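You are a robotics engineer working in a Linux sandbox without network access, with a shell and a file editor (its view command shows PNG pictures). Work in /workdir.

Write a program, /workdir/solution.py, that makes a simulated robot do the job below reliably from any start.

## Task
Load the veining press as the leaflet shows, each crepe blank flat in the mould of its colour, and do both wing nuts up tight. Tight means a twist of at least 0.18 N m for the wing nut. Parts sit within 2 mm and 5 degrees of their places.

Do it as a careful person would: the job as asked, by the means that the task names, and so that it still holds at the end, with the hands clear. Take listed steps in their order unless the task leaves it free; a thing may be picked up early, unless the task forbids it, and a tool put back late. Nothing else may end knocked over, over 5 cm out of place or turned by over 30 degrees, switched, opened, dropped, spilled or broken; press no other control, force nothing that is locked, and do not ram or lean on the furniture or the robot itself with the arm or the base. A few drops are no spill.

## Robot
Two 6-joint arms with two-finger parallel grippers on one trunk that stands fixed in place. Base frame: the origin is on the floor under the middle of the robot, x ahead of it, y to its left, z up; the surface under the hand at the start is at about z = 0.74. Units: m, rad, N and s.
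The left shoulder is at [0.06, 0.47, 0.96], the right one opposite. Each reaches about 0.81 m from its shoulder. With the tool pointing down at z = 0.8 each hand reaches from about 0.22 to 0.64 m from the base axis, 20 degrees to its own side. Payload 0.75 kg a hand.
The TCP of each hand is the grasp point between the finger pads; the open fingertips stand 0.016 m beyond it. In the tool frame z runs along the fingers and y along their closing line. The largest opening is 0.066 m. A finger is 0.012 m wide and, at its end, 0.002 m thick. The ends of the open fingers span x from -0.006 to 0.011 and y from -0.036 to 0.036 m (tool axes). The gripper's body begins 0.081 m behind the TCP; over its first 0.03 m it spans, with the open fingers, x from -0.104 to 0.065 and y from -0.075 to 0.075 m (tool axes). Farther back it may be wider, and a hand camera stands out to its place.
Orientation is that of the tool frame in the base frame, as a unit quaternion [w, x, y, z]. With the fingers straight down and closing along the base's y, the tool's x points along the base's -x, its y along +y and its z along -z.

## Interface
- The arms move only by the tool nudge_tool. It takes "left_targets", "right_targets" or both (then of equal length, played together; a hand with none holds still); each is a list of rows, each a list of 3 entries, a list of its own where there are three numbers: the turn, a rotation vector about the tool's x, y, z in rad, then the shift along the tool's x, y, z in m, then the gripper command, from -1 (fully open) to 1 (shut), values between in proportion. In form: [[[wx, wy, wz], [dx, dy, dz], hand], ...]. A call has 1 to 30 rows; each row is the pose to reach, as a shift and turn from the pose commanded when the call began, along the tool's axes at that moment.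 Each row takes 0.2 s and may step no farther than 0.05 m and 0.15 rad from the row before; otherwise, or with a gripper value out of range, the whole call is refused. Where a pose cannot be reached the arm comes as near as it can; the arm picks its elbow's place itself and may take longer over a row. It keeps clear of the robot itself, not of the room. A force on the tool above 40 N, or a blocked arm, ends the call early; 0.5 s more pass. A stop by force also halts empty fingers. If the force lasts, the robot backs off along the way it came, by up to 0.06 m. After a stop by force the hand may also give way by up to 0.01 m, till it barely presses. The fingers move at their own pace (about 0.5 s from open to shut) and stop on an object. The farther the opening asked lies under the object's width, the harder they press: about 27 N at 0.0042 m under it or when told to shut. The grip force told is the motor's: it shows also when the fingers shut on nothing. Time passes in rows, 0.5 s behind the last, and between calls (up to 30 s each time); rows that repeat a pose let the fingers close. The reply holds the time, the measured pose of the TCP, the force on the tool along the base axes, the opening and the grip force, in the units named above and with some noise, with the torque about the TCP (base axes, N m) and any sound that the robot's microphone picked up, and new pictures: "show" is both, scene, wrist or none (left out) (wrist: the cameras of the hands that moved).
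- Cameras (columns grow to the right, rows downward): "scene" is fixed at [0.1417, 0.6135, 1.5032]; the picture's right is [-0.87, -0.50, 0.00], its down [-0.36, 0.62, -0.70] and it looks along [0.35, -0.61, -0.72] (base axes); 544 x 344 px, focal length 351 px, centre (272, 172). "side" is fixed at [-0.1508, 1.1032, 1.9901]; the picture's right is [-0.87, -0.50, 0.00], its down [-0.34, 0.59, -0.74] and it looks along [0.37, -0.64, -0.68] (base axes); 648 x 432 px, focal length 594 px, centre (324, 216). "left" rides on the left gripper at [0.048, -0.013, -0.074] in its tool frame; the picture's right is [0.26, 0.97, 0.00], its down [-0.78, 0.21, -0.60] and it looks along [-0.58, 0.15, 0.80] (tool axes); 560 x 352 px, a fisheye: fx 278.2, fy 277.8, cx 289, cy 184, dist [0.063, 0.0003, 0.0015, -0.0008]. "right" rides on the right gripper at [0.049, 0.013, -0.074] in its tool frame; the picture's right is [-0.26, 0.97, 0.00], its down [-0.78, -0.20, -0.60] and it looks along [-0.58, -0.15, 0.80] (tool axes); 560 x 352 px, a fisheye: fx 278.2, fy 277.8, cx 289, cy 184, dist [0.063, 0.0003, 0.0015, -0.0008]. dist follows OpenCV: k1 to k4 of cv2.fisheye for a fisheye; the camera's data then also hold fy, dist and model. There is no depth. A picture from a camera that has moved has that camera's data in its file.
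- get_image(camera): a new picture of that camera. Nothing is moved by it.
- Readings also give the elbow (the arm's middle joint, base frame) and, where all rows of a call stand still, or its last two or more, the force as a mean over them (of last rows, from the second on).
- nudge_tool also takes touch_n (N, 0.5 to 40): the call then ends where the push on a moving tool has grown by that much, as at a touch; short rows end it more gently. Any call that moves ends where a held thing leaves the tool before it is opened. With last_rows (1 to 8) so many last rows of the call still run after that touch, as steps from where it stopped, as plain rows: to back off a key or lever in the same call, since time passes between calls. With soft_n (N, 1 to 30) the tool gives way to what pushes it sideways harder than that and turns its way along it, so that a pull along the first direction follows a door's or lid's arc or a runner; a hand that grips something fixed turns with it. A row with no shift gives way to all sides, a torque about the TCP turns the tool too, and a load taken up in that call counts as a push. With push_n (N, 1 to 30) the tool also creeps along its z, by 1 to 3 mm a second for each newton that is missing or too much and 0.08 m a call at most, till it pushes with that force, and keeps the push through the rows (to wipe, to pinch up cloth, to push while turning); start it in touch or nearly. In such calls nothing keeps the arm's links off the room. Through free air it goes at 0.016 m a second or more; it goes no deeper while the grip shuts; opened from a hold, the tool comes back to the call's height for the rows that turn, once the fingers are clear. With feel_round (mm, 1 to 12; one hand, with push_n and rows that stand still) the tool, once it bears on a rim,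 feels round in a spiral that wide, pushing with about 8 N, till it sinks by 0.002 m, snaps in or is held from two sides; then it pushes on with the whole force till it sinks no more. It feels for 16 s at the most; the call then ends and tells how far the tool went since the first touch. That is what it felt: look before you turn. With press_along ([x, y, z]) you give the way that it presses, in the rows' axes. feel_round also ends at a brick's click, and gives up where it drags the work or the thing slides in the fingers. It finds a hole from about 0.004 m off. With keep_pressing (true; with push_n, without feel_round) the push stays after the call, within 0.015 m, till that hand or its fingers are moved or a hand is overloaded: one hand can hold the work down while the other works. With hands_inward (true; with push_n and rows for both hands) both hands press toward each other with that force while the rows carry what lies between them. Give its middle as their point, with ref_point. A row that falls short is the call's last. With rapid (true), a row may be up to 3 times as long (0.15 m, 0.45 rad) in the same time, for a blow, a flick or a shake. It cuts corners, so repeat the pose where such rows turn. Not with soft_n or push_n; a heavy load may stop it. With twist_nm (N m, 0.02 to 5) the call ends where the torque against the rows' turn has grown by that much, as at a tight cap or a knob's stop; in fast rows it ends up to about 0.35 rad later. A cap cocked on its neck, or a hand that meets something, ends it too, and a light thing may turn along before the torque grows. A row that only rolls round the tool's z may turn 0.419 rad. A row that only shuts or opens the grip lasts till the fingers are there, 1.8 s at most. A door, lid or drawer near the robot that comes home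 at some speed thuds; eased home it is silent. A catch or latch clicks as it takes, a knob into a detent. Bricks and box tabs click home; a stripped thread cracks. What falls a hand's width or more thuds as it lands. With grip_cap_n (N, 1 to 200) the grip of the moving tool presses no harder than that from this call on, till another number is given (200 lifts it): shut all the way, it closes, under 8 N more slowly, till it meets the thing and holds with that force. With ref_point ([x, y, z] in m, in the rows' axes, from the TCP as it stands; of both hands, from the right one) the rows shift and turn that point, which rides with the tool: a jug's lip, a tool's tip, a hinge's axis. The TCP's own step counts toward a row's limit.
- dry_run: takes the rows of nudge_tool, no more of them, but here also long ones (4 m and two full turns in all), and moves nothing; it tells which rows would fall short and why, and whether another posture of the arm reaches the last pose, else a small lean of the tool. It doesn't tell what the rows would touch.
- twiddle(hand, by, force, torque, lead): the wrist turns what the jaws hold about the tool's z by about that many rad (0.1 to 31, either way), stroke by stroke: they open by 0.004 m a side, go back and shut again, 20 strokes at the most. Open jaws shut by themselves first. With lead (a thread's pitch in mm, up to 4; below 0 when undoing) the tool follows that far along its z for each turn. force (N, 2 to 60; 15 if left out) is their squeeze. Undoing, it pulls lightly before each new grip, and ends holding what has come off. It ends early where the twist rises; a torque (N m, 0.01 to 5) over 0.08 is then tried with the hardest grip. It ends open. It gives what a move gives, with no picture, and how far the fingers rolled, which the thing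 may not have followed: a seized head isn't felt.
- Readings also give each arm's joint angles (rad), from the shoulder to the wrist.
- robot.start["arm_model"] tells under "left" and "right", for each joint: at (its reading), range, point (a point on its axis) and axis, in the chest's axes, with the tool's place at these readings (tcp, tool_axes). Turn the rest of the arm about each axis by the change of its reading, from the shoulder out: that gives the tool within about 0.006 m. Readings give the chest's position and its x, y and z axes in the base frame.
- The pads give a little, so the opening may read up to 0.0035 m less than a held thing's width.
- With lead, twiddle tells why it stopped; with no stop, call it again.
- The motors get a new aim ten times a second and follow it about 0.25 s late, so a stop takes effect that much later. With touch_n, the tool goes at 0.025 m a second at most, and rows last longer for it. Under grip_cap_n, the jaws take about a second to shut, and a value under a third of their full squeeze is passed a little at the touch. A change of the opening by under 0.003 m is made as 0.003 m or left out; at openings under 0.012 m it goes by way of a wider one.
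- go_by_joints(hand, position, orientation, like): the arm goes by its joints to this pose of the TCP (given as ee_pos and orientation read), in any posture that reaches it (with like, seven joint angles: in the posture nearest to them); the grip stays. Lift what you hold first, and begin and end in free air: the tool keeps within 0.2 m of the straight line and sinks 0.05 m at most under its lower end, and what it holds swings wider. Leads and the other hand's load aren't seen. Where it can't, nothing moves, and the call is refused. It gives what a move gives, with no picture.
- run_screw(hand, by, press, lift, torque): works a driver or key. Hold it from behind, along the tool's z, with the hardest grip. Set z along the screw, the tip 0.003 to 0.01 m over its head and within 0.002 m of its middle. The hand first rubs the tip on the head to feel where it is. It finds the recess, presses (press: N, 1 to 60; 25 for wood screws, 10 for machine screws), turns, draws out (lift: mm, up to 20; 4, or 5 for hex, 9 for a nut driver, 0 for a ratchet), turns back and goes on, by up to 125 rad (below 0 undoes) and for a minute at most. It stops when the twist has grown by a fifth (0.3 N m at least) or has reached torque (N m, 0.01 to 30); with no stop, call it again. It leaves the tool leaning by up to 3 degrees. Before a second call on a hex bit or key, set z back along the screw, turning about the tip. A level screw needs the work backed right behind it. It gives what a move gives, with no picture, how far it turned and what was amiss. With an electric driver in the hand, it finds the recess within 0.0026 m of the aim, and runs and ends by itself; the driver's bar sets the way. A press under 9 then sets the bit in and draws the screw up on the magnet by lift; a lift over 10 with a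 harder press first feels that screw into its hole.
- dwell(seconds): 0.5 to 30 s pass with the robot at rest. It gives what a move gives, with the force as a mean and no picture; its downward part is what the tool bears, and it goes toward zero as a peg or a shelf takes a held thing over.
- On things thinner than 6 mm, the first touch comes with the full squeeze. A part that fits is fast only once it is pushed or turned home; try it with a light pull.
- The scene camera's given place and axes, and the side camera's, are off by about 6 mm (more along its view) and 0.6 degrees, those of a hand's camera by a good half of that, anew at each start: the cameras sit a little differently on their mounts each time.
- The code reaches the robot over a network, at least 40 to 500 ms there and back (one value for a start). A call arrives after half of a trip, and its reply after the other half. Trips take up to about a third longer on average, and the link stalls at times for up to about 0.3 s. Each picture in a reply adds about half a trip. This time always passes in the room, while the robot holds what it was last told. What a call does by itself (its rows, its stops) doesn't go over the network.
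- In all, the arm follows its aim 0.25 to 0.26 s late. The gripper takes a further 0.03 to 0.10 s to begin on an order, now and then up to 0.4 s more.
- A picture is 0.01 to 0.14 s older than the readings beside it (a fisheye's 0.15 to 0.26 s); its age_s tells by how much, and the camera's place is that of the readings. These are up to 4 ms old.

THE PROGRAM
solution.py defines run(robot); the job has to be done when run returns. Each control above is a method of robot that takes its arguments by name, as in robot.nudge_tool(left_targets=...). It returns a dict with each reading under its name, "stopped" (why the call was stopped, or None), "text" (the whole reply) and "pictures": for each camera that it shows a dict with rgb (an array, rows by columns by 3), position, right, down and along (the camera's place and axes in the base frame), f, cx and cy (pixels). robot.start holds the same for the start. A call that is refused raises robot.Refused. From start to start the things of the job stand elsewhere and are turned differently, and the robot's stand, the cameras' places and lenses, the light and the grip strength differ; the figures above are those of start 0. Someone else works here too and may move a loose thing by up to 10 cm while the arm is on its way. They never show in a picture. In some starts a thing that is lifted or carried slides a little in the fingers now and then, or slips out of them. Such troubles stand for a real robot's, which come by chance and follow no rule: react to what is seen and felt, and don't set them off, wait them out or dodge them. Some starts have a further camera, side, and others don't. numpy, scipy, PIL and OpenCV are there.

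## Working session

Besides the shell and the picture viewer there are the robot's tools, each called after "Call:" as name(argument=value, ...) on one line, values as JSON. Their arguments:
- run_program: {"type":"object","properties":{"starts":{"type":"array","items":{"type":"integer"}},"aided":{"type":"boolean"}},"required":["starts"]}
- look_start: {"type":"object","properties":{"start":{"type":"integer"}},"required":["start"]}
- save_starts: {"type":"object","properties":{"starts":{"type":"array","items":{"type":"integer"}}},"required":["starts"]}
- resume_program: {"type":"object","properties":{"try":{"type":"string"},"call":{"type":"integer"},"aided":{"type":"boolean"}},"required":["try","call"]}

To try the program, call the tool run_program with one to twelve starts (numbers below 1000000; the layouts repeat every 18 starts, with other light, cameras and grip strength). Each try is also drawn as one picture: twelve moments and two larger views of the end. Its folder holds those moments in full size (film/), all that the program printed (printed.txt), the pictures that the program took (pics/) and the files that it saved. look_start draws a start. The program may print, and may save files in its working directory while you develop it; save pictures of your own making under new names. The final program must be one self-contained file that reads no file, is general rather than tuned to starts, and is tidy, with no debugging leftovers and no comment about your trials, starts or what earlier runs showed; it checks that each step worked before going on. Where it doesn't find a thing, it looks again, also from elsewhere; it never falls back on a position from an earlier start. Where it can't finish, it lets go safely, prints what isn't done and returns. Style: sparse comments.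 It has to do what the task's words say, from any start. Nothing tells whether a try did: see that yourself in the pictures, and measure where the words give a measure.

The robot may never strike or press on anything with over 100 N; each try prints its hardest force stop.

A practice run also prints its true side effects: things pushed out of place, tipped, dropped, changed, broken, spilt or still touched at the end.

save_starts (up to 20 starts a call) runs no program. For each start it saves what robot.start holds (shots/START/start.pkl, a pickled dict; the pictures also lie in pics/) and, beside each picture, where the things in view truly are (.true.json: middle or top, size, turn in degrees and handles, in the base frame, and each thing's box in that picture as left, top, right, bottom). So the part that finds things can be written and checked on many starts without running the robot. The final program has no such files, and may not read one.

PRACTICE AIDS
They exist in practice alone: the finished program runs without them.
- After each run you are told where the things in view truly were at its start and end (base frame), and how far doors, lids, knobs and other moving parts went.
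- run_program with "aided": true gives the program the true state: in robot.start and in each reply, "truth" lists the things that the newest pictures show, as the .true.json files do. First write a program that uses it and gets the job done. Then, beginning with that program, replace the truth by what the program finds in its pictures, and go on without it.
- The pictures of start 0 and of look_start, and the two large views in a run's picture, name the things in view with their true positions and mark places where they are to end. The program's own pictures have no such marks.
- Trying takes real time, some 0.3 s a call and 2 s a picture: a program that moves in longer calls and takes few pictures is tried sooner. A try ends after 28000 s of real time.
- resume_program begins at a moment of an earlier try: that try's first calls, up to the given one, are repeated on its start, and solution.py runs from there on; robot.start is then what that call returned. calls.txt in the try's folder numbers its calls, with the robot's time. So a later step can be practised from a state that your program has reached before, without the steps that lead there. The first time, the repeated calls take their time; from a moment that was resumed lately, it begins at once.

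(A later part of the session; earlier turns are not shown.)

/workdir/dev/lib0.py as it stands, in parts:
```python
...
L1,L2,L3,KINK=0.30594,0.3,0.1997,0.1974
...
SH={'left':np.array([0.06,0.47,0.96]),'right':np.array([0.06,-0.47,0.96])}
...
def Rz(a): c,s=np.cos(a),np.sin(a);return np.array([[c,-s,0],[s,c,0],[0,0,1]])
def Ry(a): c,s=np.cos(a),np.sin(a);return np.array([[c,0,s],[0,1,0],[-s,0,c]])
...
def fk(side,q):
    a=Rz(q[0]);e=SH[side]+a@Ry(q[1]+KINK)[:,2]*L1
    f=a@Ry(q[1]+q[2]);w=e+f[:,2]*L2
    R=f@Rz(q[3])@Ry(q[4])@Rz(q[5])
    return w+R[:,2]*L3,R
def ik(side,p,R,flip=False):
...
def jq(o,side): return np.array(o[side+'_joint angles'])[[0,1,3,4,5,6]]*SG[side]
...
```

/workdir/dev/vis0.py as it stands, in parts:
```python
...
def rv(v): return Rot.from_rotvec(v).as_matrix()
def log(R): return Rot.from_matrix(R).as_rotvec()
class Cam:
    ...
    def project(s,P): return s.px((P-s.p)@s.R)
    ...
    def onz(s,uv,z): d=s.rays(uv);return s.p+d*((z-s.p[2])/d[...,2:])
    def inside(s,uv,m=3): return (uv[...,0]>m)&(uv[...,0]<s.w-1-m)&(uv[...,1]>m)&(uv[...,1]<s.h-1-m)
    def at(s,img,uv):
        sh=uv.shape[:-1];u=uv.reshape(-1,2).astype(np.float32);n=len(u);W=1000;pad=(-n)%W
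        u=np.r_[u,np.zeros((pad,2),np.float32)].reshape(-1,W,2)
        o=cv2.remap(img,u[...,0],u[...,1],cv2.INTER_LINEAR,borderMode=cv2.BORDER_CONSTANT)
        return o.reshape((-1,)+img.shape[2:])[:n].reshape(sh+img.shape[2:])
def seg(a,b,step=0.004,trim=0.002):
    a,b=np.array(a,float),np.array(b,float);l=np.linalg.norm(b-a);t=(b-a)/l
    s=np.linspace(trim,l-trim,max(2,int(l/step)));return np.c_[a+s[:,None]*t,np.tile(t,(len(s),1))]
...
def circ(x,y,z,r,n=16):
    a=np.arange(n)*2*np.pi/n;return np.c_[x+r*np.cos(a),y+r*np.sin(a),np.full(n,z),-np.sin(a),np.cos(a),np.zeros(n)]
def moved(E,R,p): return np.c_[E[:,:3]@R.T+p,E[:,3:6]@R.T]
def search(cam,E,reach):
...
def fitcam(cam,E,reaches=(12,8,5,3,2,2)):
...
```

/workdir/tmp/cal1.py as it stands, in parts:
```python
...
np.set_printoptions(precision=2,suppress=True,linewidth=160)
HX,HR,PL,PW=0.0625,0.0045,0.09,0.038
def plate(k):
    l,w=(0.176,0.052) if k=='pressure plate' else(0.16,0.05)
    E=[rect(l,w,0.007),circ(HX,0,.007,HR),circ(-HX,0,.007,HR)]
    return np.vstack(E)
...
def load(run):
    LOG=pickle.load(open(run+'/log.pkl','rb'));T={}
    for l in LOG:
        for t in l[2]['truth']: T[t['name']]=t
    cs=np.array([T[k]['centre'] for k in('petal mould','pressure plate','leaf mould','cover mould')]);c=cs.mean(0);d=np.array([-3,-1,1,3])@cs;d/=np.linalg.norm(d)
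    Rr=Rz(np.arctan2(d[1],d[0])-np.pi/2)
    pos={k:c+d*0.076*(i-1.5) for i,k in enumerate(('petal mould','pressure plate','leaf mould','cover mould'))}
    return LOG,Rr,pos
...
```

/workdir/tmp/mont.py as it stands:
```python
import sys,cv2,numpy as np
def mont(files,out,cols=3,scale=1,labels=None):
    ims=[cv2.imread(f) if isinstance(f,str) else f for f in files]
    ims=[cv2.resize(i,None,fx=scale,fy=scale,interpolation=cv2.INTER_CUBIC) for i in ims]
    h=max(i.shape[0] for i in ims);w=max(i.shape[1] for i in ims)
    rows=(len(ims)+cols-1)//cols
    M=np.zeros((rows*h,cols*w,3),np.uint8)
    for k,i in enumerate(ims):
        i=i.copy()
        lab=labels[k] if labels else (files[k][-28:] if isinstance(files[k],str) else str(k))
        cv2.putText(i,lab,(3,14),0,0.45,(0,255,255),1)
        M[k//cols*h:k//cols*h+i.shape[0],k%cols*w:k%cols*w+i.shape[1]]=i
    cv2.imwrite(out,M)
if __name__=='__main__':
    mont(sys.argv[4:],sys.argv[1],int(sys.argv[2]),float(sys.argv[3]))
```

View /workdir/tmp/m1.png

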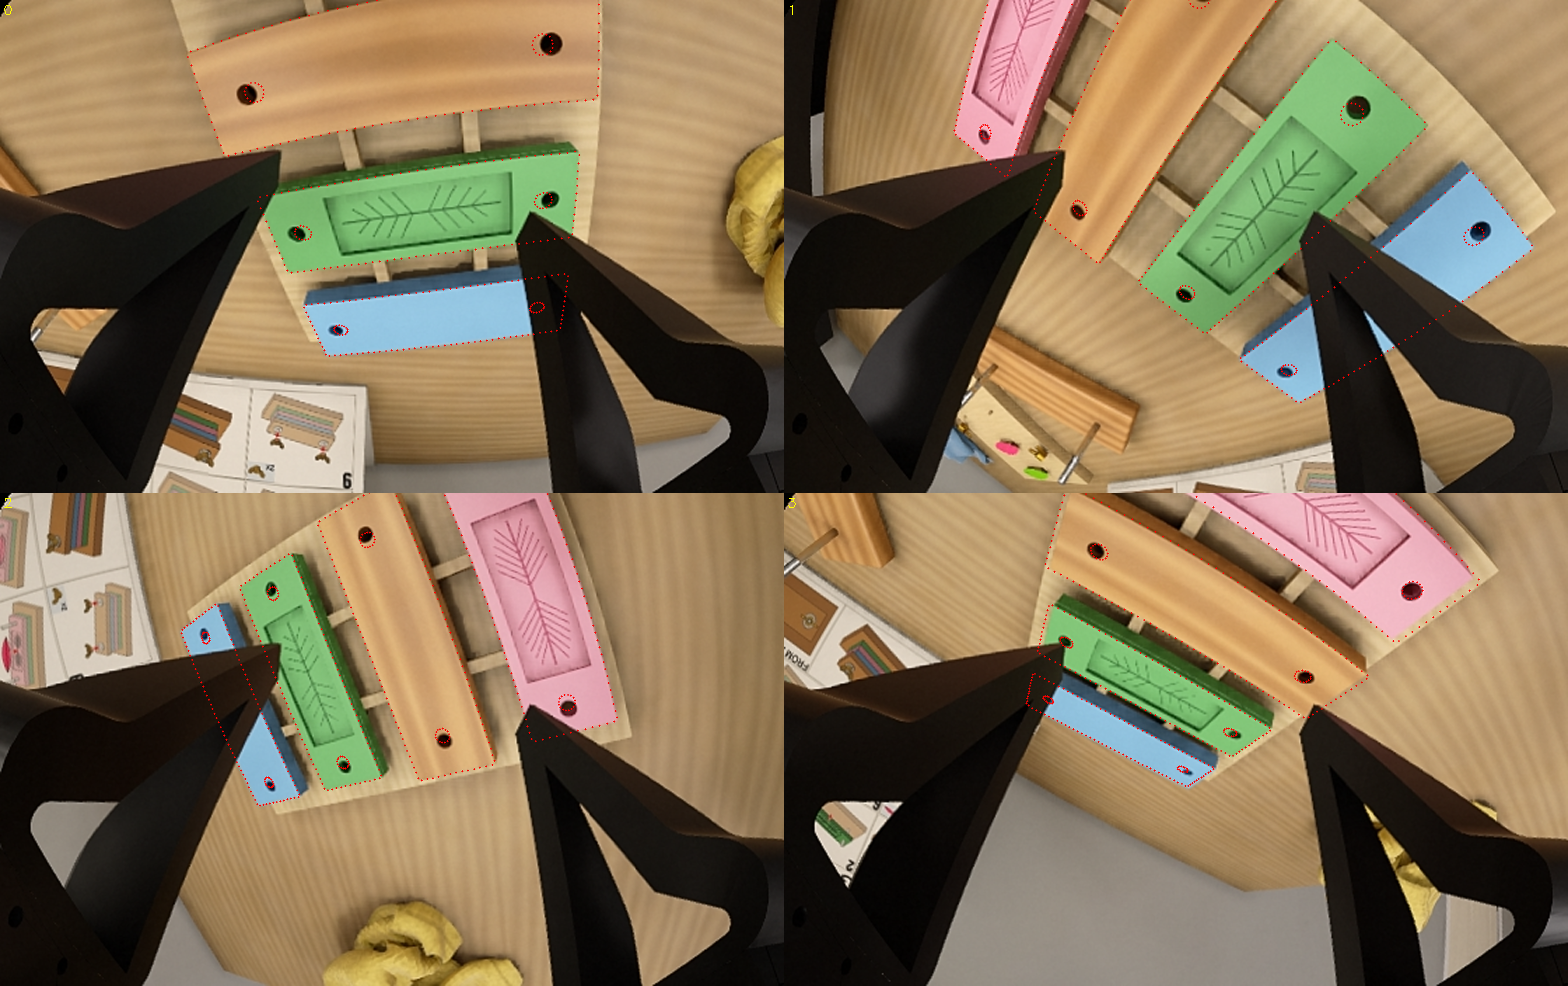

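```bash
cd /workdir; sed -i 's/HX,HR,PL,PW=0.0625,0.0045/HX,HR,PL,PW=0.064,0.0036/' tmp/cal1.py; python3 tmp/cal1.py runs/006_start0 runs/006_start5 runs/006_start8 >/dev/null; cat > tmp/geo2.py <<'E'
import sys;sys.path[:0]=['dev','tmp']
from cal1 import *
res={}
for run in('runs/006_start0','runs/006_start5','runs/006_start8'):
    out,Rr,pos=pickle.load(open(run+'/fit.pkl','rb'))
    print(run,np.percentile([o['e'] for o in out],[25,50,75,90]),len(out))
    for o in out:
        if o['e']>0.17: continue
        c=Cam(o['pic']);c.p=o['p'];c.R=o['R']
        for k in pos:
            for sx in(1,-1):
                E=moved(circ(sx*HX,0,.007,HR,24),Rr,pos[k]);v,n,ok,b=search(c,E,3)
                if ok.all() and np.linalg.norm(E[0,:3]-c.p)<0.25:
                    P=(c.onz(v,0.78)-pos[k])@Rr;A=np.c_[2*P[:,:2],np.ones(24)];x=np.linalg.lstsq(A,(P[:,:2]**2).sum(1),rcond=None)[0]
                    res.setdefault((k,'hole'),[]).append([abs(x[0]),x[1],np.sqrt(x[2]+x[0]**2+x[1]**2)])
            if k in('leaf mould','petal mould'):
                for nm,E,ax in(('pl+',seg((.045,-.015,.007),(.045,.015,.007)),0),('pl-',seg((-.045,-.015,.007),(-.045,.015,.007)),0),('pw+',seg((-.04,.019,.007),(.04,.019,.007)),1),('pw-',seg((-.04,-.019,.007),(.04,-.019,.007)),1)):
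                    v,n,ok,b=search(c,moved(E,Rr,pos[k]),4)
                    if ok.sum()>4: res.setdefault((k,nm),[]).append(np.median(((c.onz(v[ok],0.78)-pos[k])@Rr)[:,ax]))
for k,v in res.items(): print(k,len(v),np.median(v,0)*1e3,np.std(v,0)*1e3)
E
python3 tmp/geo2.py
cat > tmp/cal2.py <<'E'
import sys;sys.path[:0]=['dev','tmp']
from cal1 import *
from scipy.optimize import least_squares
def chain(side,q):
    a=Rz(q[0]);s=SH[side];e=s+a@Ry(q[1]+KINK)[:,2]*L1
    f=a@Ry(q[1]+q[2]);w=e+f[:,2]*L2;g=f@Rz(q[3]);R=g@Ry(q[4])@Rz(q[5])
    return [s,s,e,w,w,w],[a[:,2],a[:,1],a[:,1],f[:,2],g[:,1],R[:,2]],w+R[:,2]*L3,R
def grav(side,q):
    o,ax,p,R=chain(side,q);m=[((o[1]+o[2])/2,0.8,1),((o[2]+o[3])/2,0.7,2),(o[3]+R[:,2]*0.09-R[:,0]*0.015,0.9,5)]
    return np.array([sum(ax[j]@np.cross(c-o[j],[0,0,-9.81*k]) for c,k,l in m if j<=l) for j in range(6)])
def prep(run):
    out,Rr,pos=pickle.load(open(run+'/fit.pkl','rb'));out=[o for o in out if o['e']<0.25 and o['n']>250]
    A=[]
    for o in out:
        l=o['last'];q=l['left_orientation'];R=Rot.from_quat(q[1:]+q[:1]).as_matrix();A.append(np.r_[R.T@(o['p0']-l['left_ee_pos']),log(R.T@o['R0'])])
    m=np.median(A,0);Rm=rv(m[3:]);pm=m[:3]
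    for o in out:
        R=o['R0']@Rm.T;p=o['p0']-R@pm;o['q']=ik('left',p,R);o['g']=grav('left',o['q'])
    return out,Rm,pm,np.mean(list(pos.values()),0)
if __name__=='__main__':
 for run in('runs/006_start0','runs/006_start5','runs/006_start8'):
  out,Rm,pm,c0=prep(run);print(run,len(out),pm*1e3)
  for name,free in(('off',list(range(15))),('off+flex',list(range(21))),('+sign',list(range(27))),('+len',list(range(21))+list(range(27,33)))):
    def res(y,show=False):
        x=np.zeros(33);x[free]=y;r=[]
        for o in out:
            q=o['q']+x[:6]+x[15:21]*o['g']+x[21:27]*np.tanh(o['g']/0.05);p,R=fk('left',q)
            oo,ax,_,_=chain('left',q);p=p+x[27]*(oo[2]-oo[1])+x[28]*(oo[3]-oo[2])+np.r_[0,0,x[29]]
            pc=p+R@(pm+x[6:9]);Rc=R@rv(x[9:12])@Rm
            W=Rz(x[14]);pt=c0+W@(o['p']-c0)+np.r_[x[12:14],0];Rt=W@o['R']
            look=np.array([0,0,0.17])
            r.append(np.r_[(pc+Rc@look-pt-Rt@look)*1e3/0.5,np.degrees(log(Rc@Rt.T))/0.15])
        if show: return np.array(r)
        return np.r_[np.ravel(r),x[12:14]/0.0005,x[14]/0.004,x[:6]/0.05,x[6:9]/0.004,x[9:12]/0.007,x[15:27]/0.05,x[27:]/0.01]
    s=least_squares(res,np.zeros(len(free)),loss='soft_l1');r=res(s.x,True);x=np.zeros(33);x[free]=s.x
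    print(' ',name,'cost %.0f'%s.cost,'mad mm',np.median(abs(r[:,:3]),0)*0.5*1.48,'deg',np.median(abs(r[:,3:]),0)*0.15*1.48,'\n      off',x[:6]*1e3,'mount',x[6:9]*1e3,np.degrees(x[9:12]),'\n      flex',x[15:21]*1e3,'sgn',x[21:27]*1e3,x[27:30]*1e3)
E
python3 tmp/cal2.py
```

```text
runs/006_start0 [0.2  0.24 0.27 0.31] 48
runs/006_start5 [0.29 0.33 0.39 0.51] 48
runs/006_start8 [0.19 0.22 0.25 0.55] 48
('petal mould', 'hole') 4 [65.93 -0.08  4.41] [0.2  0.05 0.14]
('petal mould', 'pl+') 7 46.18437689361062 0.3287680174818108
('petal mould', 'pl-') 6 -46.527147423888714 0.0928472813012176
('petal mould', 'pw+') 10 18.379982398980914 2.4747748276822343
('petal mould', 'pw-') 10 -18.086605262545024 0.19410454331909197
('pressure plate', 'hole') 14 [65.81 -0.    4.2 ] [0.22 0.33 0.23]
('leaf mould', 'pl+') 10 46.125346616159646 0.3909989998942077
('leaf mould', 'pl-') 11 -46.49475942341893 0.12425344325349143
('leaf mould', 'pw+') 11 18.38069714020104 0.13378633351748037
('leaf mould', 'pw-') 11 -18.527293154865447 2.0621882025357983
('leaf mould', 'hole') 17 [65.93  0.01  4.3 ] [0.37 0.09 0.18]
('cover mould', 'hole') 9 [65.83  0.05  4.32] [0.17 0.08 0.1 ]
runs/006_start0 26 [ 48.43 -12.74 -73.37]
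  off cost 64 mad mm [0.31 0.19 0.31] deg [0.15 0.1  0.06] 
      off [ -0.15   0.15   0.39   0.4  -36.3  -29.7 ] mount [-0.82  0.74 -0.2 ] [-0.02  0.27 -0.03] 
      flex [0. 0. 0. 0. 0. 0.] sgn [0. 0. 0. 0. 0. 0.] [0. 0. 0.]
  off+flex cost 56 mad mm [0.26 0.27 0.19] deg [0.11 0.11 0.06] 
      off [ -0.62  -5.31   4.23  -0.09 -36.98 -30.15] mount [-0.86  0.77  0.47] [-0.03  0.24 -0.03] 
      flex [ 0.    0.24  0.01  8.25 -4.01 16.37] sgn [0. 0. 0. 0. 0. 0.] [0. 0. 0.]
  +sign cost 55 mad mm [0.33 0.28 0.19] deg [0.12 0.13 0.06] 
      off [ -0.62  -3.05   2.84  -0.13 -36.99 -30.32] mount [-0.89  0.75  0.54] [-0.02  0.24 -0.03] 
      flex [-0.    0.3  -0.29  8.44 -9.47 12.42] sgn [ 0.   -3.05  2.84  0.08  1.19  0.34] [0. 0. 0.]
  +len cost 43 mad mm [0.29 0.43 0.25] deg [0.08 0.06 0.06] 
      off [ -3.51   5.49   7.95  -0.29 -40.98 -30.22] mount [-0.5   0.87 -1.85] [-0.01  0.23 -0.04] 
      flex [ 0.   -0.25 -1.85 10.22 -0.43 -0.18] sgn [0. 0. 0. 0. 0. 0.] [-10.79 -11.6    1.69]
runs/006_start5 5 [ 48.26 -12.73 -73.2 ]
  off cost 24 mad mm [0.15 0.39 0.26] deg [0.18 0.07 0.07] 
      off [   1.95    0.13   -3.13   -6.31  -27.77 -111.46] mount [-5.24  2.49  6.35] [-0.16  0.05 -0.06] 
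      flex [0. 0. 0. 0. 0. 0.] sgn [0. 0. 0. 0. 0. 0.] [0. 0. 0.]
  off+flex cost 20 mad mm [0.13 0.27 0.36] deg [0.06 0.04 0.08] 
      off [  -0.94  -21.1     5.45   -5.23  -29.97 -113.  ] mount [-5.62  2.31  8.98] [-0.2   0.06 -0.06] 
      flex [  0.     1.05   1.4   21.28 -14.32  -0.74] sgn [0. 0. 0. 0. 0. 0.] [0. 0. 0.]
  +sign cost 20 mad mm [0.12 0.06 0.38] deg [0.05 0.07 0.05] 
      off [  -0.69  -11.08   10.71   -5.56  -24.43 -112.04] mount [-5.71  2.25  9.27] [-0.23  0.07 -0.06] 
      flex [ -0.     1.17  -3.37  15.61 -49.73  -0.28] sgn [  0.   -11.08  10.71   1.36   9.72   0.27] [0. 0. 0.]
  +len cost 10 mad mm [0.2  0.12 0.28] deg [0.16 0.09 0.04] 
      off [  -3.52   -2.21   19.37   -6.89  -27.34 -114.32] mount [-5.34  2.48  3.09] [-0.09  0.18 -0.06] 
      flex [-0.    0.83 -8.61  8.15 -5.5  19.15] sgn [0. 0. 0. 0. 0. 0.] [-19.82 -10.02   0.07]
runs/006_start8 36 [ 48.55 -13.02 -73.31]
  off cost 104 mad mm [0.15 0.28 0.17] deg [0.1  0.04 0.07] 
      off [-21.59   6.96  -9.81  56.32 -27.17  -5.78] mount [ 1.62 -3.78 -1.47] [-0.55  0.24  0.01] 
      flex [0. 0. 0. 0. 0. 0.] sgn [0. 0. 0. 0. 0. 0.] [0. 0. 0.]
  off+flex cost 97 mad mm [0.18 0.22 0.19] deg [0.09 0.05 0.09] 
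      off [-22.85  -3.1   -7.09  55.76 -28.56  -7.85] mount [ 1.62 -3.79 -0.82] [-0.59  0.22  0.01] 
      flex [ 0.    0.61  1.3   7.48 -4.3   9.26] sgn [0. 0. 0. 0. 0. 0.] [0. 0. 0.]
  +sign cost 96 mad mm [0.15 0.3  0.19] deg [0.08 0.03 0.08] 
      off [-22.91  -1.8   -2.5   55.81 -28.46  -7.97] mount [ 1.61 -3.77 -0.75] [-0.59  0.22  0.01] 
      flex [ 0.    0.64  0.75  4.36 -8.23 14.47] sgn [ 0.   -1.8  -2.5   0.89  0.68 -0.25] [0. 0. 0.]
  +len cost 88 mad mm [0.17 0.33 0.23] deg [0.07 0.05 0.07] 
      off [-26.59   3.71  -4.52  55.98 -31.09  -7.2 ] mount [ 1.88 -3.63 -2.86] [-0.57  0.21  0.01] 
      flex [-0.    0.38 -0.15  8.95 -1.96  5.9 ] sgn [0. 0. 0. 0. 0. 0.] [-10.27  -9.1    1.1 ]
```

```bash
cd /workdir; sed -i 's/HX,HR,PL,PW=0.064,0.0036/HX,HR,PL,PW=0.066,0.0044/' tmp/cal1.py; python3 tmp/cal1.py runs/006_start0 runs/006_start5 runs/006_start8 | head -12;  python3 tmp/geo2.py | grep -v "'p[lw]"; python3 tmp/cal2.py; python3 - <<'E'
import sys;sys.path[:0]=['dev','tmp']
from cal2 import *
for run in ('runs/006_start0','runs/006_start8'):
  out,Rm,pm,c0=prep(run)
  print(np.array([o['q'] for o in out[:12]]).T/(2*np.pi/4096))
E
```

```text
back [-2.18 -2.14 -1.47] [-0.64 -1.71  1.72] e 0.16 333 [-0.3   0.5   1.49 -0.    1.17 -0.01]
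back [-2.23 -1.98 -1.43] [-0.65 -1.69  1.71] e 0.17 333 [-0.31  0.5   1.49  0.    1.18 -0.01]
back [-2.16 -2.19 -1.47] [-0.58 -1.69  1.69] e 0.21 329 [-0.31  0.51  1.49  0.    1.17 -0.01]
back [-2.18 -2.18 -1.45] [-0.65 -1.7   1.71] e 0.19 333 [-0.31  0.49  1.49  0.    1.18 -0.01]
back [-2.23 -2.02 -1.42] [-0.59 -1.62  1.72] e 0.20 339 [-0.31  0.49  1.5  -0.    1.18 -0.01]
back [-1.86 -2.26 -1.5 ] [-0.65 -1.67  1.72] e 0.18 330 [-0.31  0.5   1.48 -0.    1.18 -0.01]
back [-2.17 -2.23 -1.5 ] [-0.62 -1.66  1.71] e 0.19 331 [-0.31  0.5   1.48  0.    1.18 -0.01]
back [-2.01 -1.89 -1.58] [-0.61 -1.7   1.73] e 0.19 336 [-0.31  0.5   1.48 -0.01  1.18 -0.01]
back [-2.09 -2.05 -1.52] [-0.63 -1.68  1.71] e 0.18 335 [-0.31  0.5   1.48  0.    1.19 -0.01]
back [-2.15 -1.88 -1.5 ] [-0.63 -1.71  1.72] e 0.16 333 [-0.31  0.5   1.49  0.    1.18 -0.01]
back [-2.03 -1.86 -1.43] [-0.61 -1.71  1.73] e 0.15 333 [-0.31  0.5   1.49 -0.    1.18  0.01]
back [-2.2  -2.24 -1.66] [-0.55 -1.69  1.74] e 0.18 334 [-0.31  0.5   1.49 -0.    1.18 -0.01]
runs/006_start0 [0.14 0.17 0.19 0.22] 48
runs/006_start5 [0.26 0.3  0.34 0.4 ] 48
runs/006_start8 [0.15 0.17 0.21 0.49] 48
('pressure plate', 'hole') 63 [66.06  0.02  4.44] [0.11 0.1  0.16]
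('leaf mould', 'hole') 57 [66.06  0.05  4.37] [0.09 0.1  0.15]
('cover mould', 'hole') 27 [66.02  0.08  4.43] [0.09 0.07 0.12]
('petal mould', 'hole') 20 [66.06 -0.09  4.46] [0.08 0.07 0.08]
runs/006_start0 43 [ 48.43 -12.84 -73.35]
  off cost 89 mad mm [0.31 0.22 0.23] deg [0.12 0.06 0.05] 
      off [ -0.11   0.2    0.21   0.07 -36.54 -29.22] mount [-0.8   0.81 -0.24] [ 0.01  0.27 -0.03] 
      flex [0. 0. 0. 0. 0. 0.] sgn [0. 0. 0. 0. 0. 0.] [0. 0. 0.]
  off+flex cost 82 mad mm [0.27 0.21 0.22] deg [0.11 0.08 0.05] 
      off [ -0.57  -2.32   0.5    0.04 -36.94 -29.54] mount [-0.78  0.83  0.08] [ 0.01  0.25 -0.03] 
      flex [ 0.    0.05  0.68  5.41 -3.93 14.97] sgn [0. 0. 0. 0. 0. 0.] [0. 0. 0.]
  +sign cost 81 mad mm [0.24 0.21 0.2 ] deg [0.11 0.08 0.05] 
      off [ -0.57  -1.24   0.73   0.07 -36.89 -29.61] mount [-0.79  0.82  0.12] [ 0.01  0.24 -0.03] 
      flex [-0.    0.06  0.4   6.95 -6.77 20.46] sgn [-0.   -1.24  0.73 -0.37  0.61 -0.38] [0. 0. 0.]
  +len cost 68 mad mm [0.25 0.24 0.2 ] deg [0.09 0.04 0.03] 
      off [ -3.02   5.49   1.65  -0.11 -40.1  -29.98] mount [-0.47  0.89 -1.6 ] [ 0.01  0.21 -0.04] 
      flex [-0.   -0.26 -0.21  8.27 -0.63  3.11] sgn [0. 0. 0. 0. 0. 0.] [-9.54 -9.05  1.66]
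runs/006_start5 10 [ 48.29 -12.67 -73.17]
  off cost 27 mad mm [0.34 0.31 0.18] deg [0.1  0.1  0.04] 
      off [   2.67    3.21   -8.73   -6.03  -25.37 -112.04] mount [-5.51  1.89  6.19] [-0.16  0.12 -0.06] 
      flex [0. 0. 0. 0. 0. 0.] sgn [0. 0. 0. 0. 0. 0.] [0. 0. 0.]
  off+flex cost 26 mad mm [0.24 0.29 0.2 ] deg [0.06 0.11 0.04] 
      off [   1.78   -4.48    4.61   -6.73  -26.05 -113.51] mount [-5.51  1.89  6.91] [-0.24  0.11 -0.06] 
      flex [  0.     0.43  -2.33   9.1   -4.98 -14.72] sgn [0. 0. 0. 0. 0. 0.] [0. 0. 0.]
  +sign cost 25 mad mm [0.23 0.24 0.21] deg [0.08 0.12 0.03] 
      off [   1.84   -2.4     3.2    -6.5   -25.74 -113.31] mount [-5.53  1.85  6.95] [-0.23  0.13 -0.06] 
      flex [-0.    0.45 -2.85  1.89 -7.45 -1.77] sgn [-0.   -2.4   3.2   1.75  0.9  -0.71] [0. 0. 0.]
  +len cost 15 mad mm [0.44 0.29 0.23] deg [0.11 0.06 0.04] 
      off [  -3.39    9.83    5.15   -6.85  -27.49 -113.39] mount [-5.24  2.16  2.5 ] [-0.19  0.15 -0.06] 
      flex [-0.   -0.36 -4.56  5.58 -4.56 -7.36] sgn [0. 0. 0. 0. 0. 0.] [-12.73 -15.74  -0.98]
runs/006_start8 37 [ 48.56 -13.02 -73.31]
  off cost 108 mad mm [0.17 0.24 0.23] deg [0.09 0.03 0.07] 
      off [-21.48   7.69 -10.85  56.42 -27.01  -5.15] mount [ 1.72 -3.79 -1.44] [-0.57  0.21  0.01] 
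      flex [0. 0. 0. 0. 0. 0.] sgn [0. 0. 0. 0. 0. 0.] [0. 0. 0.]
  off+flex cost 103 mad mm [0.19 0.26 0.18] deg [0.06 0.04 0.07] 
      off [-22.42   0.32  -8.64  56.06 -28.16  -6.77] mount [ 1.75 -3.78 -1.03] [-0.59  0.2   0.01] 
      flex [-0.    0.47  0.89  4.68 -4.39  8.06] sgn [0. 0. 0. 0. 0. 0.] [0. 0. 0.]
  +sign cost 102 mad mm [0.2  0.27 0.19] deg [0.06 0.03 0.07] 
      off [-22.45  -0.02  -3.49  56.12 -28.07  -6.81] mount [ 1.74 -3.76 -0.98] [-0.59  0.2   0.01] 
      flex [-0.    0.49  0.42  1.19 -7.31 12.73] sgn [ 0.   -0.02 -3.49  0.96  0.52 -0.2 ] [0. 0. 0.]
  +len cost 96 mad mm [0.21 0.33 0.24] deg [0.06 0.04 0.07] 
      off [-25.8    7.06  -7.01  56.27 -30.3   -6.19] mount [ 1.98 -3.66 -2.92] [-0.58  0.19  0.01] 
      flex [ 0.    0.18 -0.24  5.85 -2.51  3.31] sgn [0. 0. 0. 0. 0. 0.] [-8.85 -8.56  0.81]
[[-199.34 -200.43 -200.3  -200.13 -200.4  -200.25 -200.19 -200.69 -200.33 -200.58 -200.56 -200.12]
 [ 322.61  322.82  333.23  318.66  319.04  321.34  322.13  324.83  325.18  325.6   325.42  325.34]
 [ 972.78  972.99  974.36  974.15  979.04  965.47  968.51  968.91  968.57  969.43  970.34  970.  ]
 [  -1.4     1.23    0.41    0.33   -1.12    0.27    1.49   -3.88    0.86    0.46   -1.37   -0.91]
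 [ 763.61  764.32  763.54  765.74  765.7   768.7   765.88  768.14  770.63  766.28  765.8   766.37]
 [  -4.05   -4.43   -4.5    -4.38   -4.52   -4.63   -5.4    -5.59   -5.27   -5.46    3.39   -7.74]]
[[-274.85 -275.61 -275.56 -275.57 -275.76 -275.65 -275.63 -275.71 -275.67 -275.83 -275.75 -275.77]
 [ 370.97  374.42  390.97  370.68  372.33  372.14  372.02  372.32  372.81  373.3   374.16  373.69]
 [ 887.78  883.1   883.88  884.15  888.99  880.89  884.31  884.19  883.41  884.26  883.33  884.41]
 [   0.17    0.45    0.56    0.57    0.42    0.51    1.72   -1.07   -1.03   -1.11   -1.09   -1.04]
 [ 804.37  806.92  803.89  805.99  805.1   803.69  801.99  803.14  809.17  800.4   801.13  800.73]
 [ -79.31  -79.79  -79.82  -79.82  -79.83  -79.74  -79.78  -79.7   -79.66  -79.95  -75.78  -85.1 ]]
```

```bash
cd /workdir; cat > tmp/cal3.py <<'E'
import sys;sys.path[:0]=['dev','tmp']
from cal2 import *
import cal2
names=['off']*6+['mp']*3+['mr']*3+['W']*3+['flex']*6+['len']*3+['intr']*5+['geo']*4+['lag']*6+['pl']*12
for run in('runs/006_start0','runs/006_start5','runs/006_start8'):
    out,Rr,pos=pickle.load(open(run+'/fit.pkl','rb'))
    o_,Rm,pm,c0=prep(run);D=[]
    for o in out:
        if o['e']>0.45 or o['n']<200: continue
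        R=o['R0']@Rm.T;p=o['p0']-R@pm;q=ik('left',p,R);g=grav('left',q)
        c=Cam(o['pic']);c.p=o['p'];c.R=o['R']
        Es=[plate(k) for k in pos];K=np.concatenate([np.full(len(e),i) for i,e in enumerate(Es)]);El=np.vstack(Es)
        E=np.vstack([moved(e,Rr,pos[k]) for e,k in zip(Es,pos)]);v,n,ok,b=search(c,E,2);ok&=b>0.04
        lag=q-ik('left',o['pc'],o['Rc'])
        D.append((q,g,c,El[ok],K[ok],v[ok],n[ok],lag))
    PP=np.array(list(pos.values()))-c0
    for use in (['off','mp','mr','W'],['off','mp','mr','W','flex'],['off','mp','mr','W','intr'],['off','mp','mr','W','intr','geo'],['off','mp','mr','W','intr','geo','pl','flex','len','lag']):
        free=[i for i,n in enumerate(names) if n in use]
        def res(y,per=False):
            x=np.zeros(len(names));x[free]=y;r=[];W=Rz(x[14]);pl=x[39:].reshape(4,3)
            for q,g,c,El,K,v,n,lag in D:
                q=q+x[:6]+x[15:21]*g+x[33:39]*lag;oo,ax,p,R=chain('left',q);p=p+x[21]*(oo[2]-oo[1])+x[22]*(oo[3]-oo[2])+np.r_[0,0,x[23]]
                c.p=p+R@(pm+x[6:9]);c.R=R@rv(x[9:12])@Rm;c.f=np.array([278.2*(1+x[24]),277.8*(1+x[25])]);c.c=np.array([289,184])+100*x[26:28];c.k=[0.063+x[28],.0003,.0015,-.0008]
                P=El[:,:3].copy();outer=(abs(P[:,0])>0.075)|(abs(P[:,1])>0.02)
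                nrm=np.c_[El[:,4],-El[:,3],0*El[:,3]];P=P+nrm*np.where(outer,x[29],x[30])[:,None]
                P[:,0]+=np.where(outer,0,np.sign(P[:,0])*x[32])
                P=P+np.c_[pl[K,0]-pl[K,2]*P[:,1],pl[K,1]+pl[K,2]*P[:,0],0*K]
                P=(P@Rr.T+PP[K]*(1+x[31]))@W.T+c0+np.r_[x[12:14],0]
                r.append(((c.project(P)-v)*n).sum(1)/0.25)
            if per: return r
            return np.r_[np.concatenate(r),x[12:14]/0.00005,x[14]/0.0005,x[:6]/0.05,x[6:9]/0.004,x[9:12]/0.007,x[15:39]/0.02,x[39:]/0.0003]
        s=least_squares(res,np.r_[np.zeros(len(free))],loss='soft_l1',x_scale='jac',max_nfev=40);x=np.zeros(len(names));x[free]=s.x
        r=res(s.x,True)
        print(run[-6:],use[4:],'cost %.0f'%s.cost,'mad px %.3f'%(np.median(abs(np.concatenate(r)))*.25),'own %.3f'%np.median([o['e'] for o in out]))
        print('     ',' | '.join(n+' '+str(x[[i for i,m in enumerate(names) if m==n]]*1e3) for n in use if n!='W'))
E
time python3 tmp/cal3.py
```

```text
start0 [] cost 24445 mad px 0.293 own 0.171
      off [ -0.18   0.34  -1.31   1.57 -37.15 -30.9 ] | mp [-1.12  0.81  0.13] | mr [ 0.39  6.03 -0.59]
start0 ['flex'] cost 22045 mad px 0.248 own 0.171
      off [ -0.24   6.38  -6.49   1.59 -36.84 -29.79] | mp [-0.85  0.76 -0.43] | mr [-0.05  5.24 -0.58] | flex [-0.   -0.51  1.13 -1.79 -6.14 20.29]
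start0 ['intr'] cost 23713 mad px 0.280 own 0.171
      off [ -0.16   0.13  -1.33   1.51 -37.13 -25.43] | mp [-1.04  0.28 -0.86] | mr [ 6.58 -3.88 -0.44] | intr [  4.5    3.96 -31.58  27.51  -0.91]
start0 ['intr', 'geo'] cost 23231 mad px 0.271 own 0.171
      off [ -0.17   0.27  -1.6    1.53 -36.77 -25.65] | mp [-1.02  0.29 -0.85] | mr [ 6.41 -4.26 -0.45] | intr [  5.38   4.87 -30.92  29.07  -0.21] | geo [-0.13  0.01 -1.23 -0.04]
start0 ['intr', 'geo', 'pl', 'flex', 'len', 'lag'] cost 20555 mad px 0.227 own 0.171
      off [  1.75  12.38  -7.09   1.69 -38.42 -26.06] | mp [-0.74  0.44 -0.26] | mr [ 4.11 -0.3  -0.49] | intr [  3.97   2.98 -19.2   13.96   0.41] | geo [-0.11  0.01 -0.    0.01] | pl [ 0.52  8.77  1.    0.35  8.66  0.39  0.35  8.62 -0.15  0.23  8.54 -0.54] | flex [-0.   -0.8   1.03  1.02 -1.87 17.74] | len [-0.03 -0.7   2.44] | lag [ -3.3   -9.7   -7.39   1.48 -24.4   27.67]
start5 [] cost 18876 mad px 0.411 own 0.296
      off [   2.47    4.64  -10.88   -3.84  -25.82 -113.32] | mp [-5.52  1.77  6.16] | mr [-3.62  2.71 -1.01]
start5 ['flex'] cost 18020 mad px 0.394 own 0.296
      off [   2.47    7.     -8.48   -4.03  -25.68 -113.14] | mp [-5.41  1.74  5.58] | mr [-4.01  2.9  -1.01] | flex [-0.   -0.05 -1.05 -3.91 -3.83  4.41]
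start5 ['intr'] cost 18221 mad px 0.388 own 0.296
      off [   2.42    4.28  -10.86   -3.85  -25.67 -108.04] | mp [-5.1   1.18  4.98] | mr [ 3.65 -3.92 -0.94] | intr [  6.56   6.32 -32.14  16.6    0.25]
start5 ['intr', 'geo'] cost 13470 mad px 0.309 own 0.296
      off [   2.43    4.47  -10.73   -3.92  -25.94 -108.73] | mp [-5.17  1.26  5.22] | mr [ 2.76 -2.72 -0.95] | intr [  4.54   4.32 -28.09  12.17   0.08] | geo [ 0.12 -0.53  0.27  0.09]
start5 ['intr', 'geo', 'pl', 'flex', 'len', 'lag'] cost 11753 mad px 0.273 own 0.296
      off [  4.16  14.94 -11.35  -4.07 -26.46 -89.86] | mp [-5.16  0.48  5.4 ] | mr [  1.89  -3.1  -20.01] | intr [  4.82   4.39 -25.19  13.6    0.22] | geo [ 0.18 -0.52 -0.49  0.22] | pl [ 0.47  9.81  0.91  0.37 10.03  0.    0.31 10.27  0.04  0.17 10.35 -0.33] | flex [ 0.   -0.61 -0.78 -4.22 -3.05  1.48] | len [3.99 0.62 1.55] | lag [  6.69 -16.05   2.21  70.86  31.71  13.62]
start8 [] cost 28278 mad px 0.250 own 0.171
      off [-20.25   5.4   -8.52  54.86 -28.72  -6.92] | mp [ 1.58 -3.86 -0.89] | mr [-9.83  4.08  0.22]
start8 ['flex'] cost 27828 mad px 0.249 own 0.171
      off [-20.92   0.61  -6.27  54.79 -28.82  -8.07] | mp [ 1.65 -3.95 -0.71] | mr [-10.32   3.65   0.2 ] | flex [-0.    0.37  0.17  2.68 -0.85  5.96]
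start8 ['intr'] cost 28084 mad px 0.247 own 0.171
      off [-20.23   5.37  -8.56  54.82 -28.72  -3.47] | mp [ 1.66 -4.24 -1.15] | mr [-5.22  2.52  0.3 ] | intr [  2.13   1.8  -18.89   1.06  -1.33]
start8 ['intr', 'geo'] cost 27730 mad px 0.239 own 0.171
      off [-20.24   5.33  -8.55  54.8  -28.68  -3.33] | mp [ 1.69 -4.23 -1.29] | mr [-5.    2.33  0.3 ] | intr [  2.51   2.12 -19.48   2.26  -0.7 ] | geo [-0.06 -0.04  0.14  0.12]
start8 ['intr', 'geo', 'pl', 'flex', 'len', 'lag'] cost 26270 mad px 0.213 own 0.171
      off [-20.61   4.    -6.09  54.53 -30.49  -3.15] | mp [ 1.56 -4.22 -0.39] | mr [-3.39  1.78  0.31] | intr [  1.84   1.08 -24.68   0.81   0.34] | geo [-0.1  -0.05 -0.02  0.05] | pl [ 0.88  5.96 -1.02  0.77  5.96 -0.23  0.82  5.91  0.73  0.78  5.66  2.  ] | flex [0.   0.24 0.14 7.05 2.15 5.64] | len [-2.06 -0.77  2.2 ] | lag [-24.02   3.08  12.83 -84.41  34.89  53.81]
real	1m23.159s
user	2m10.710s
sys	0m0.260s
```

```bash
cd /workdir; cat > tmp/lag.py <<'E'
import sys;sys.path[:0]=['dev','tmp']
from cal2 import *
for run in('runs/006_start0','runs/006_start5','runs/006_start8'):
    out,Rr,pos=pickle.load(open(run+'/fit.pkl','rb'));o_,Rm,pm,c0=prep(run);D=[];qp=None;dj=[]
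    for o in out:
        if o['tag']!='rand': continue
        R=o['R0']@Rm.T;p=o['p0']-R@pm;q=ik('left',p,R);qc=ik('left',o['pc'],o['Rc']);dj.append(jq(o['last'],'left')-q)
        if qp is not None: D.append((q-qc,qc-qp,grav('left',q)))
        qp=qc
    D=np.array(D);print(run,'joint reading - cam q',np.mean(dj,0)*1e3,np.std(dj,0)*1e3)
    for j in range(6):
        s=np.sign(D[:,1,j]);g=D[:,2,j];m=abs(D[:,1,j])>0.05
        A=np.c_[np.ones_like(s),g,s,s*abs(g)][m];y=D[m,0,j]*1e3
        x=np.linalg.solve(A.T@A+np.diag([.3,1e-3,1e-3,1e-2]),A.T@y);print('  ',j,x,'res',np.std(A@x-y).round(2),'g',g.min().round(2),g.max().round(2))
E
python3 tmp/lag.py
```

```text
runs/006_start0 joint reading - cam q [-0.1   0.89 -1.68  1.78  1.69 -0.68] [0.88 0.87 1.46 3.54 1.05 4.19]
   0 [ 0.47  0.   -2.7   0.  ] res 1.67 g 0.0 0.0
   1 [-0.15  2.9   1.69 -1.82] res 1.84 g 4.76 9.18
   2 [ 2.45  1.52  5.22 -3.63] res 3.68 g 2.78 3.52
   3 [-0.28  5.84 -6.84 17.35] res 6.76 g -0.47 0.39
   4 [ -0.96   1.58   0.7  -16.48] res 3.41 g -0.35 0.35
   5 [ -0.08  29.45  -4.9  -45.43] res 6.42 g -0.08 0.07
runs/006_start5 joint reading - cam q [ 0.69  0.49 -0.14 -1.34 -0.53  2.68] [0.99 1.97 3.46 3.61 2.33 3.99]
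   0 [-0.49  0.   -2.47  0.  ] res 1.6 g 0.0 0.0
   1 [-2.05  3.19 -2.5  -1.36] res 2.9 g 5.05 9.16
   2 [ 3.37  1.   -1.66 -1.26] res 4.91 g 2.87 3.59
   3 [ 0.22 11.85 -4.38  7.2 ] res 4.94 g -0.47 0.37
   4 [ 1.47 -3.   -3.16 -1.41] res 3.58 g -0.33 0.46
   5 [ -0.24 -10.23  -4.88  26.05] res 5.62 g -0.07 0.06
runs/006_start8 joint reading - cam q [ 0.58  0.98 -1.3  -0.37 -0.41  1.21] [0.87 1.21 1.87 2.72 1.85 2.86]
   0 [-0.25  0.   -3.69  0.  ] res 1.88 g 0.0 0.0
   1 [-0.41  2.87  0.88 -1.78] res 2.08 g 5.0 9.13
   2 [ 1.4   2.24 -4.78 -0.26] res 4.73 g 2.84 3.56
   3 [-1.    7.97  0.45 -8.87] res 3.13 g -0.47 0.38
   4 [-0.03 -0.22 -0.73 -2.95] res 3.57 g -0.32 0.5
   5 [ 0.62  5.15 -4.93 16.02] res 4.42 g -0.07 0.06
```

```bash
cd /workdir; cat > tmp/col.py <<'E'
import sys,glob,json;sys.path[:0]=['dev','tmp']
from vis0 import *
from kin import Rz
np.set_printoptions(precision=2,suppress=True,linewidth=170)
S={}
for s in range(18):
    d=pickle.load(open(f'shots/{s}/start.pkl','rb'))
    for cn in('scene','side'):
        c=Cam(d['pictures'][cn]);T=json.load(open(f'shots/{s}/pics/000_{cn}.true.json'))['things']
        lg=np.log(c.rgb.astype(np.float32)+4);F=np.dstack([lg[...,0]-lg[...,1],lg[...,1]-lg[...,2],lg.max(2)])
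        g=np.array([[x,y,0.74] for x in np.arange(.3,.7,.01) for y in np.arange(-.45,.45,.01)]);u=c.project(g);u=u[c.inside(u)];f=c.at(F,u);f=f[f[:,2]>np.log(60)];t0=np.median(f,0)
        S.setdefault('table abs',[]).append(t0);S.setdefault('table sd',[]).append(np.median(abs(f-t0),0))
        for t in T:
            if 'size' not in t or 'leaflet' in t['name']: continue
            z={'veining press base':0.758,'blank board':0.758,'mould board':0.758}.get(t['name'],t['foot_top_z'][1])
            k=0.15 if 'blank' in t['name'] and 'board' not in t['name'] else 0.3
            P=np.array([[a*k*t['size'][0],b*k*t['size'][1],0] for a in np.linspace(-1,1,7) for b in np.linspace(-1,1,5)])@Rz(np.radians(t['yaw'])).T+[*t['centre'][:2],z]
            # correct the camera's error with the true box
            u=c.project(P);b=t['box'];u+=np.array([b[0]+b[2],b[1]+b[3]])/2-c.project(np.array(t['centre'])) if t['size'][0]<0.19 else 0
            f=c.at(F,u);f=f[f[:,2]>np.log(60)]
            if len(f)>20: S.setdefault(t['name'],[]).append(np.median(f,0)-t0)
for k,v in S.items(): print(k.ljust(20),len(v),*np.percentile(v,[3,50,97],axis=0).T)
d=pickle.load(open('shots/0/start.pkl','rb'));c=Cam(d['pictures']['scene']);print(c.onz([[325,343],[368,250],[62,241]],0.74))
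for s in(3,4,6,9,11,13): 
    d=pickle.load(open(f'shots/{s}/start.pkl','rb'));c=Cam(d['pictures']['scene'])
    X=np.arange(0.1,0.4,0.002);r=[]
    for y in(-0.2,0,0.2):
        v=c.at(c.hsv[...,2],c.project(np.c_[X,0*X+y,0*X+.74]));r.append(X[np.argmax(v>70)])
    print(s,r)
E
python3 tmp/col.py; cat > tmp/gam.py <<'E'
import sys;sys.path[:0]=['dev','tmp']
from cal1 import *
for run in('runs/006_start0','runs/006_start5','runs/006_start8'):
  out,Rr,pos=pickle.load(open(run+'/fit.pkl','rb'));E=np.vstack([moved(plate(k),Rr,pos[k]) for k in pos]);hole=np.concatenate([(abs(plate(k)[:,0])<.075)&(abs(plate(k)[:,1])<.01) for k in pos])
  for gm in(0.5,1,1.5,2.2):
    A=[]
    for o in out[12:]:
        c=Cam(o['pic']);c.p=o['p'];c.R=o['R'];c.img=cv2.GaussianBlur((c.rgb.astype(np.float32)/255)**gm,(0,0),0.7)
        r=fitcam(c,E,(2,2))
        if r: e,ok,H=r;A.append([np.median(abs(e)),np.median(e[hole[ok]]),np.median(e[~hole[ok]])])
    print(run,gm,np.nanmedian(A,0))
E
python3 tmp/gam.py 2>/dev/null
```

```text
runs/006_start0 0.5 [ 0.16 -0.05 -0.04]
runs/006_start0 1 [ 0.15  0.1  -0.08]
runs/006_start0 1.5 [ 0.18  0.23 -0.11]
runs/006_start0 2.2 [ 0.24  0.34 -0.14]
runs/006_start5 0.5 [ 0.29 -0.55  0.1 ]
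runs/006_start5 1 [ 0.2  -0.23  0.03]
runs/006_start5 1.5 [ 0.15  0.01 -0.04]
runs/006_start5 2.2 [ 0.18  0.27 -0.12]
runs/006_start8 0.5 [ 0.16 -0.07 -0.03]
runs/006_start8 1 [ 0.16  0.1  -0.07]
runs/006_start8 1.5 [ 0.21  0.22 -0.1 ]
runs/006_start8 2.2 [ 0.28  0.3  -0.15]Traceback (most recent call last):
  File "/workdir/tmp/col.py", line 19, in <module>
    u=c.project(P);b=t['box'];u+=np.array([b[0]+b[2],b[1]+b[3]])/2-c.project(np.array(t['centre'])) if t['size'][0]<0.19 else 0
                     ~^^^^^^^
KeyError: 'box'
```

```bash
cd /workdir; sed -i "s/if 'size' not in t or/if 'size' not in t or 'box' not in t or/" tmp/col.py; python3 tmp/col.py
```

```text
table abs            36 [0.11 0.19 0.24] [0.27 0.36 0.41] [4.99 5.12 5.26]
table sd             36 [0.02 0.02 0.03] [0.03 0.04 0.06] [0.07 0.1  0.13]
veining press base   36 [0.07 0.11 0.13] [0.01 0.12 0.18] [0.04 0.11 0.14]
leaf mould           35 [-0.66 -0.62 -0.58] [0.09 0.13 0.18] [0.   0.04 0.09]
wired leaf blank     36 [-0.66 -0.64 -0.6 ] [1.93 2.35 2.53] [-0.05  0.03  0.07]
petal mould          36 [0.15 0.17 0.21] [-0.51 -0.45 -0.41] [0.24 0.29 0.33]
wired petal blank    36 [1.08 1.29 1.41] [-1.14 -1.03 -0.87] [0.19 0.28 0.34]
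cover mould          36 [-0.52 -0.5  -0.47] [-0.57 -0.53 -0.47] [0.14 0.23 0.33]
pressure plate       34 [0.05 0.08 0.11] [0.01 0.04 0.12] [0.13 0.16 0.2 ]
thick washer         33 [-0.23 -0.1  -0.06] [-0.33 -0.22 -0.1 ] [-0.59 -0.41  0.53]
wing nut             55 [-0.04  0.1   0.28] [-0.02  0.53  1.31] [-0.7  -0.3   0.17]
blank board          34 [-0.07 -0.05 -0.04] [-0.1  -0.05 -0.02] [0.09 0.17 0.21]
mould board          27 [-0.15 -0.    0.07] [-0.08  0.    0.06] [-0.06  0.04  0.16]
[[0.17 0.34 0.74]
 [0.17 0.08 0.74]
 [0.85 0.45 0.74]]
3 [np.float64(0.17400000000000007), np.float64(0.17200000000000007), np.float64(0.17200000000000007)]
4 [np.float64(0.18800000000000008), np.float64(0.18600000000000008), np.float64(0.24000000000000013)]
6 [np.float64(0.17400000000000007), np.float64(0.17200000000000007), np.float64(0.17000000000000007)]
9 [np.float64(0.16800000000000007), np.float64(0.16800000000000007), np.float64(0.16600000000000006)]
11 [np.float64(0.17800000000000007), np.float64(0.17800000000000007), np.float64(0.17400000000000007)]
13 [np.float64(0.2180000000000001), np.float64(0.17400000000000007), np.float64(0.17600000000000007)]
```

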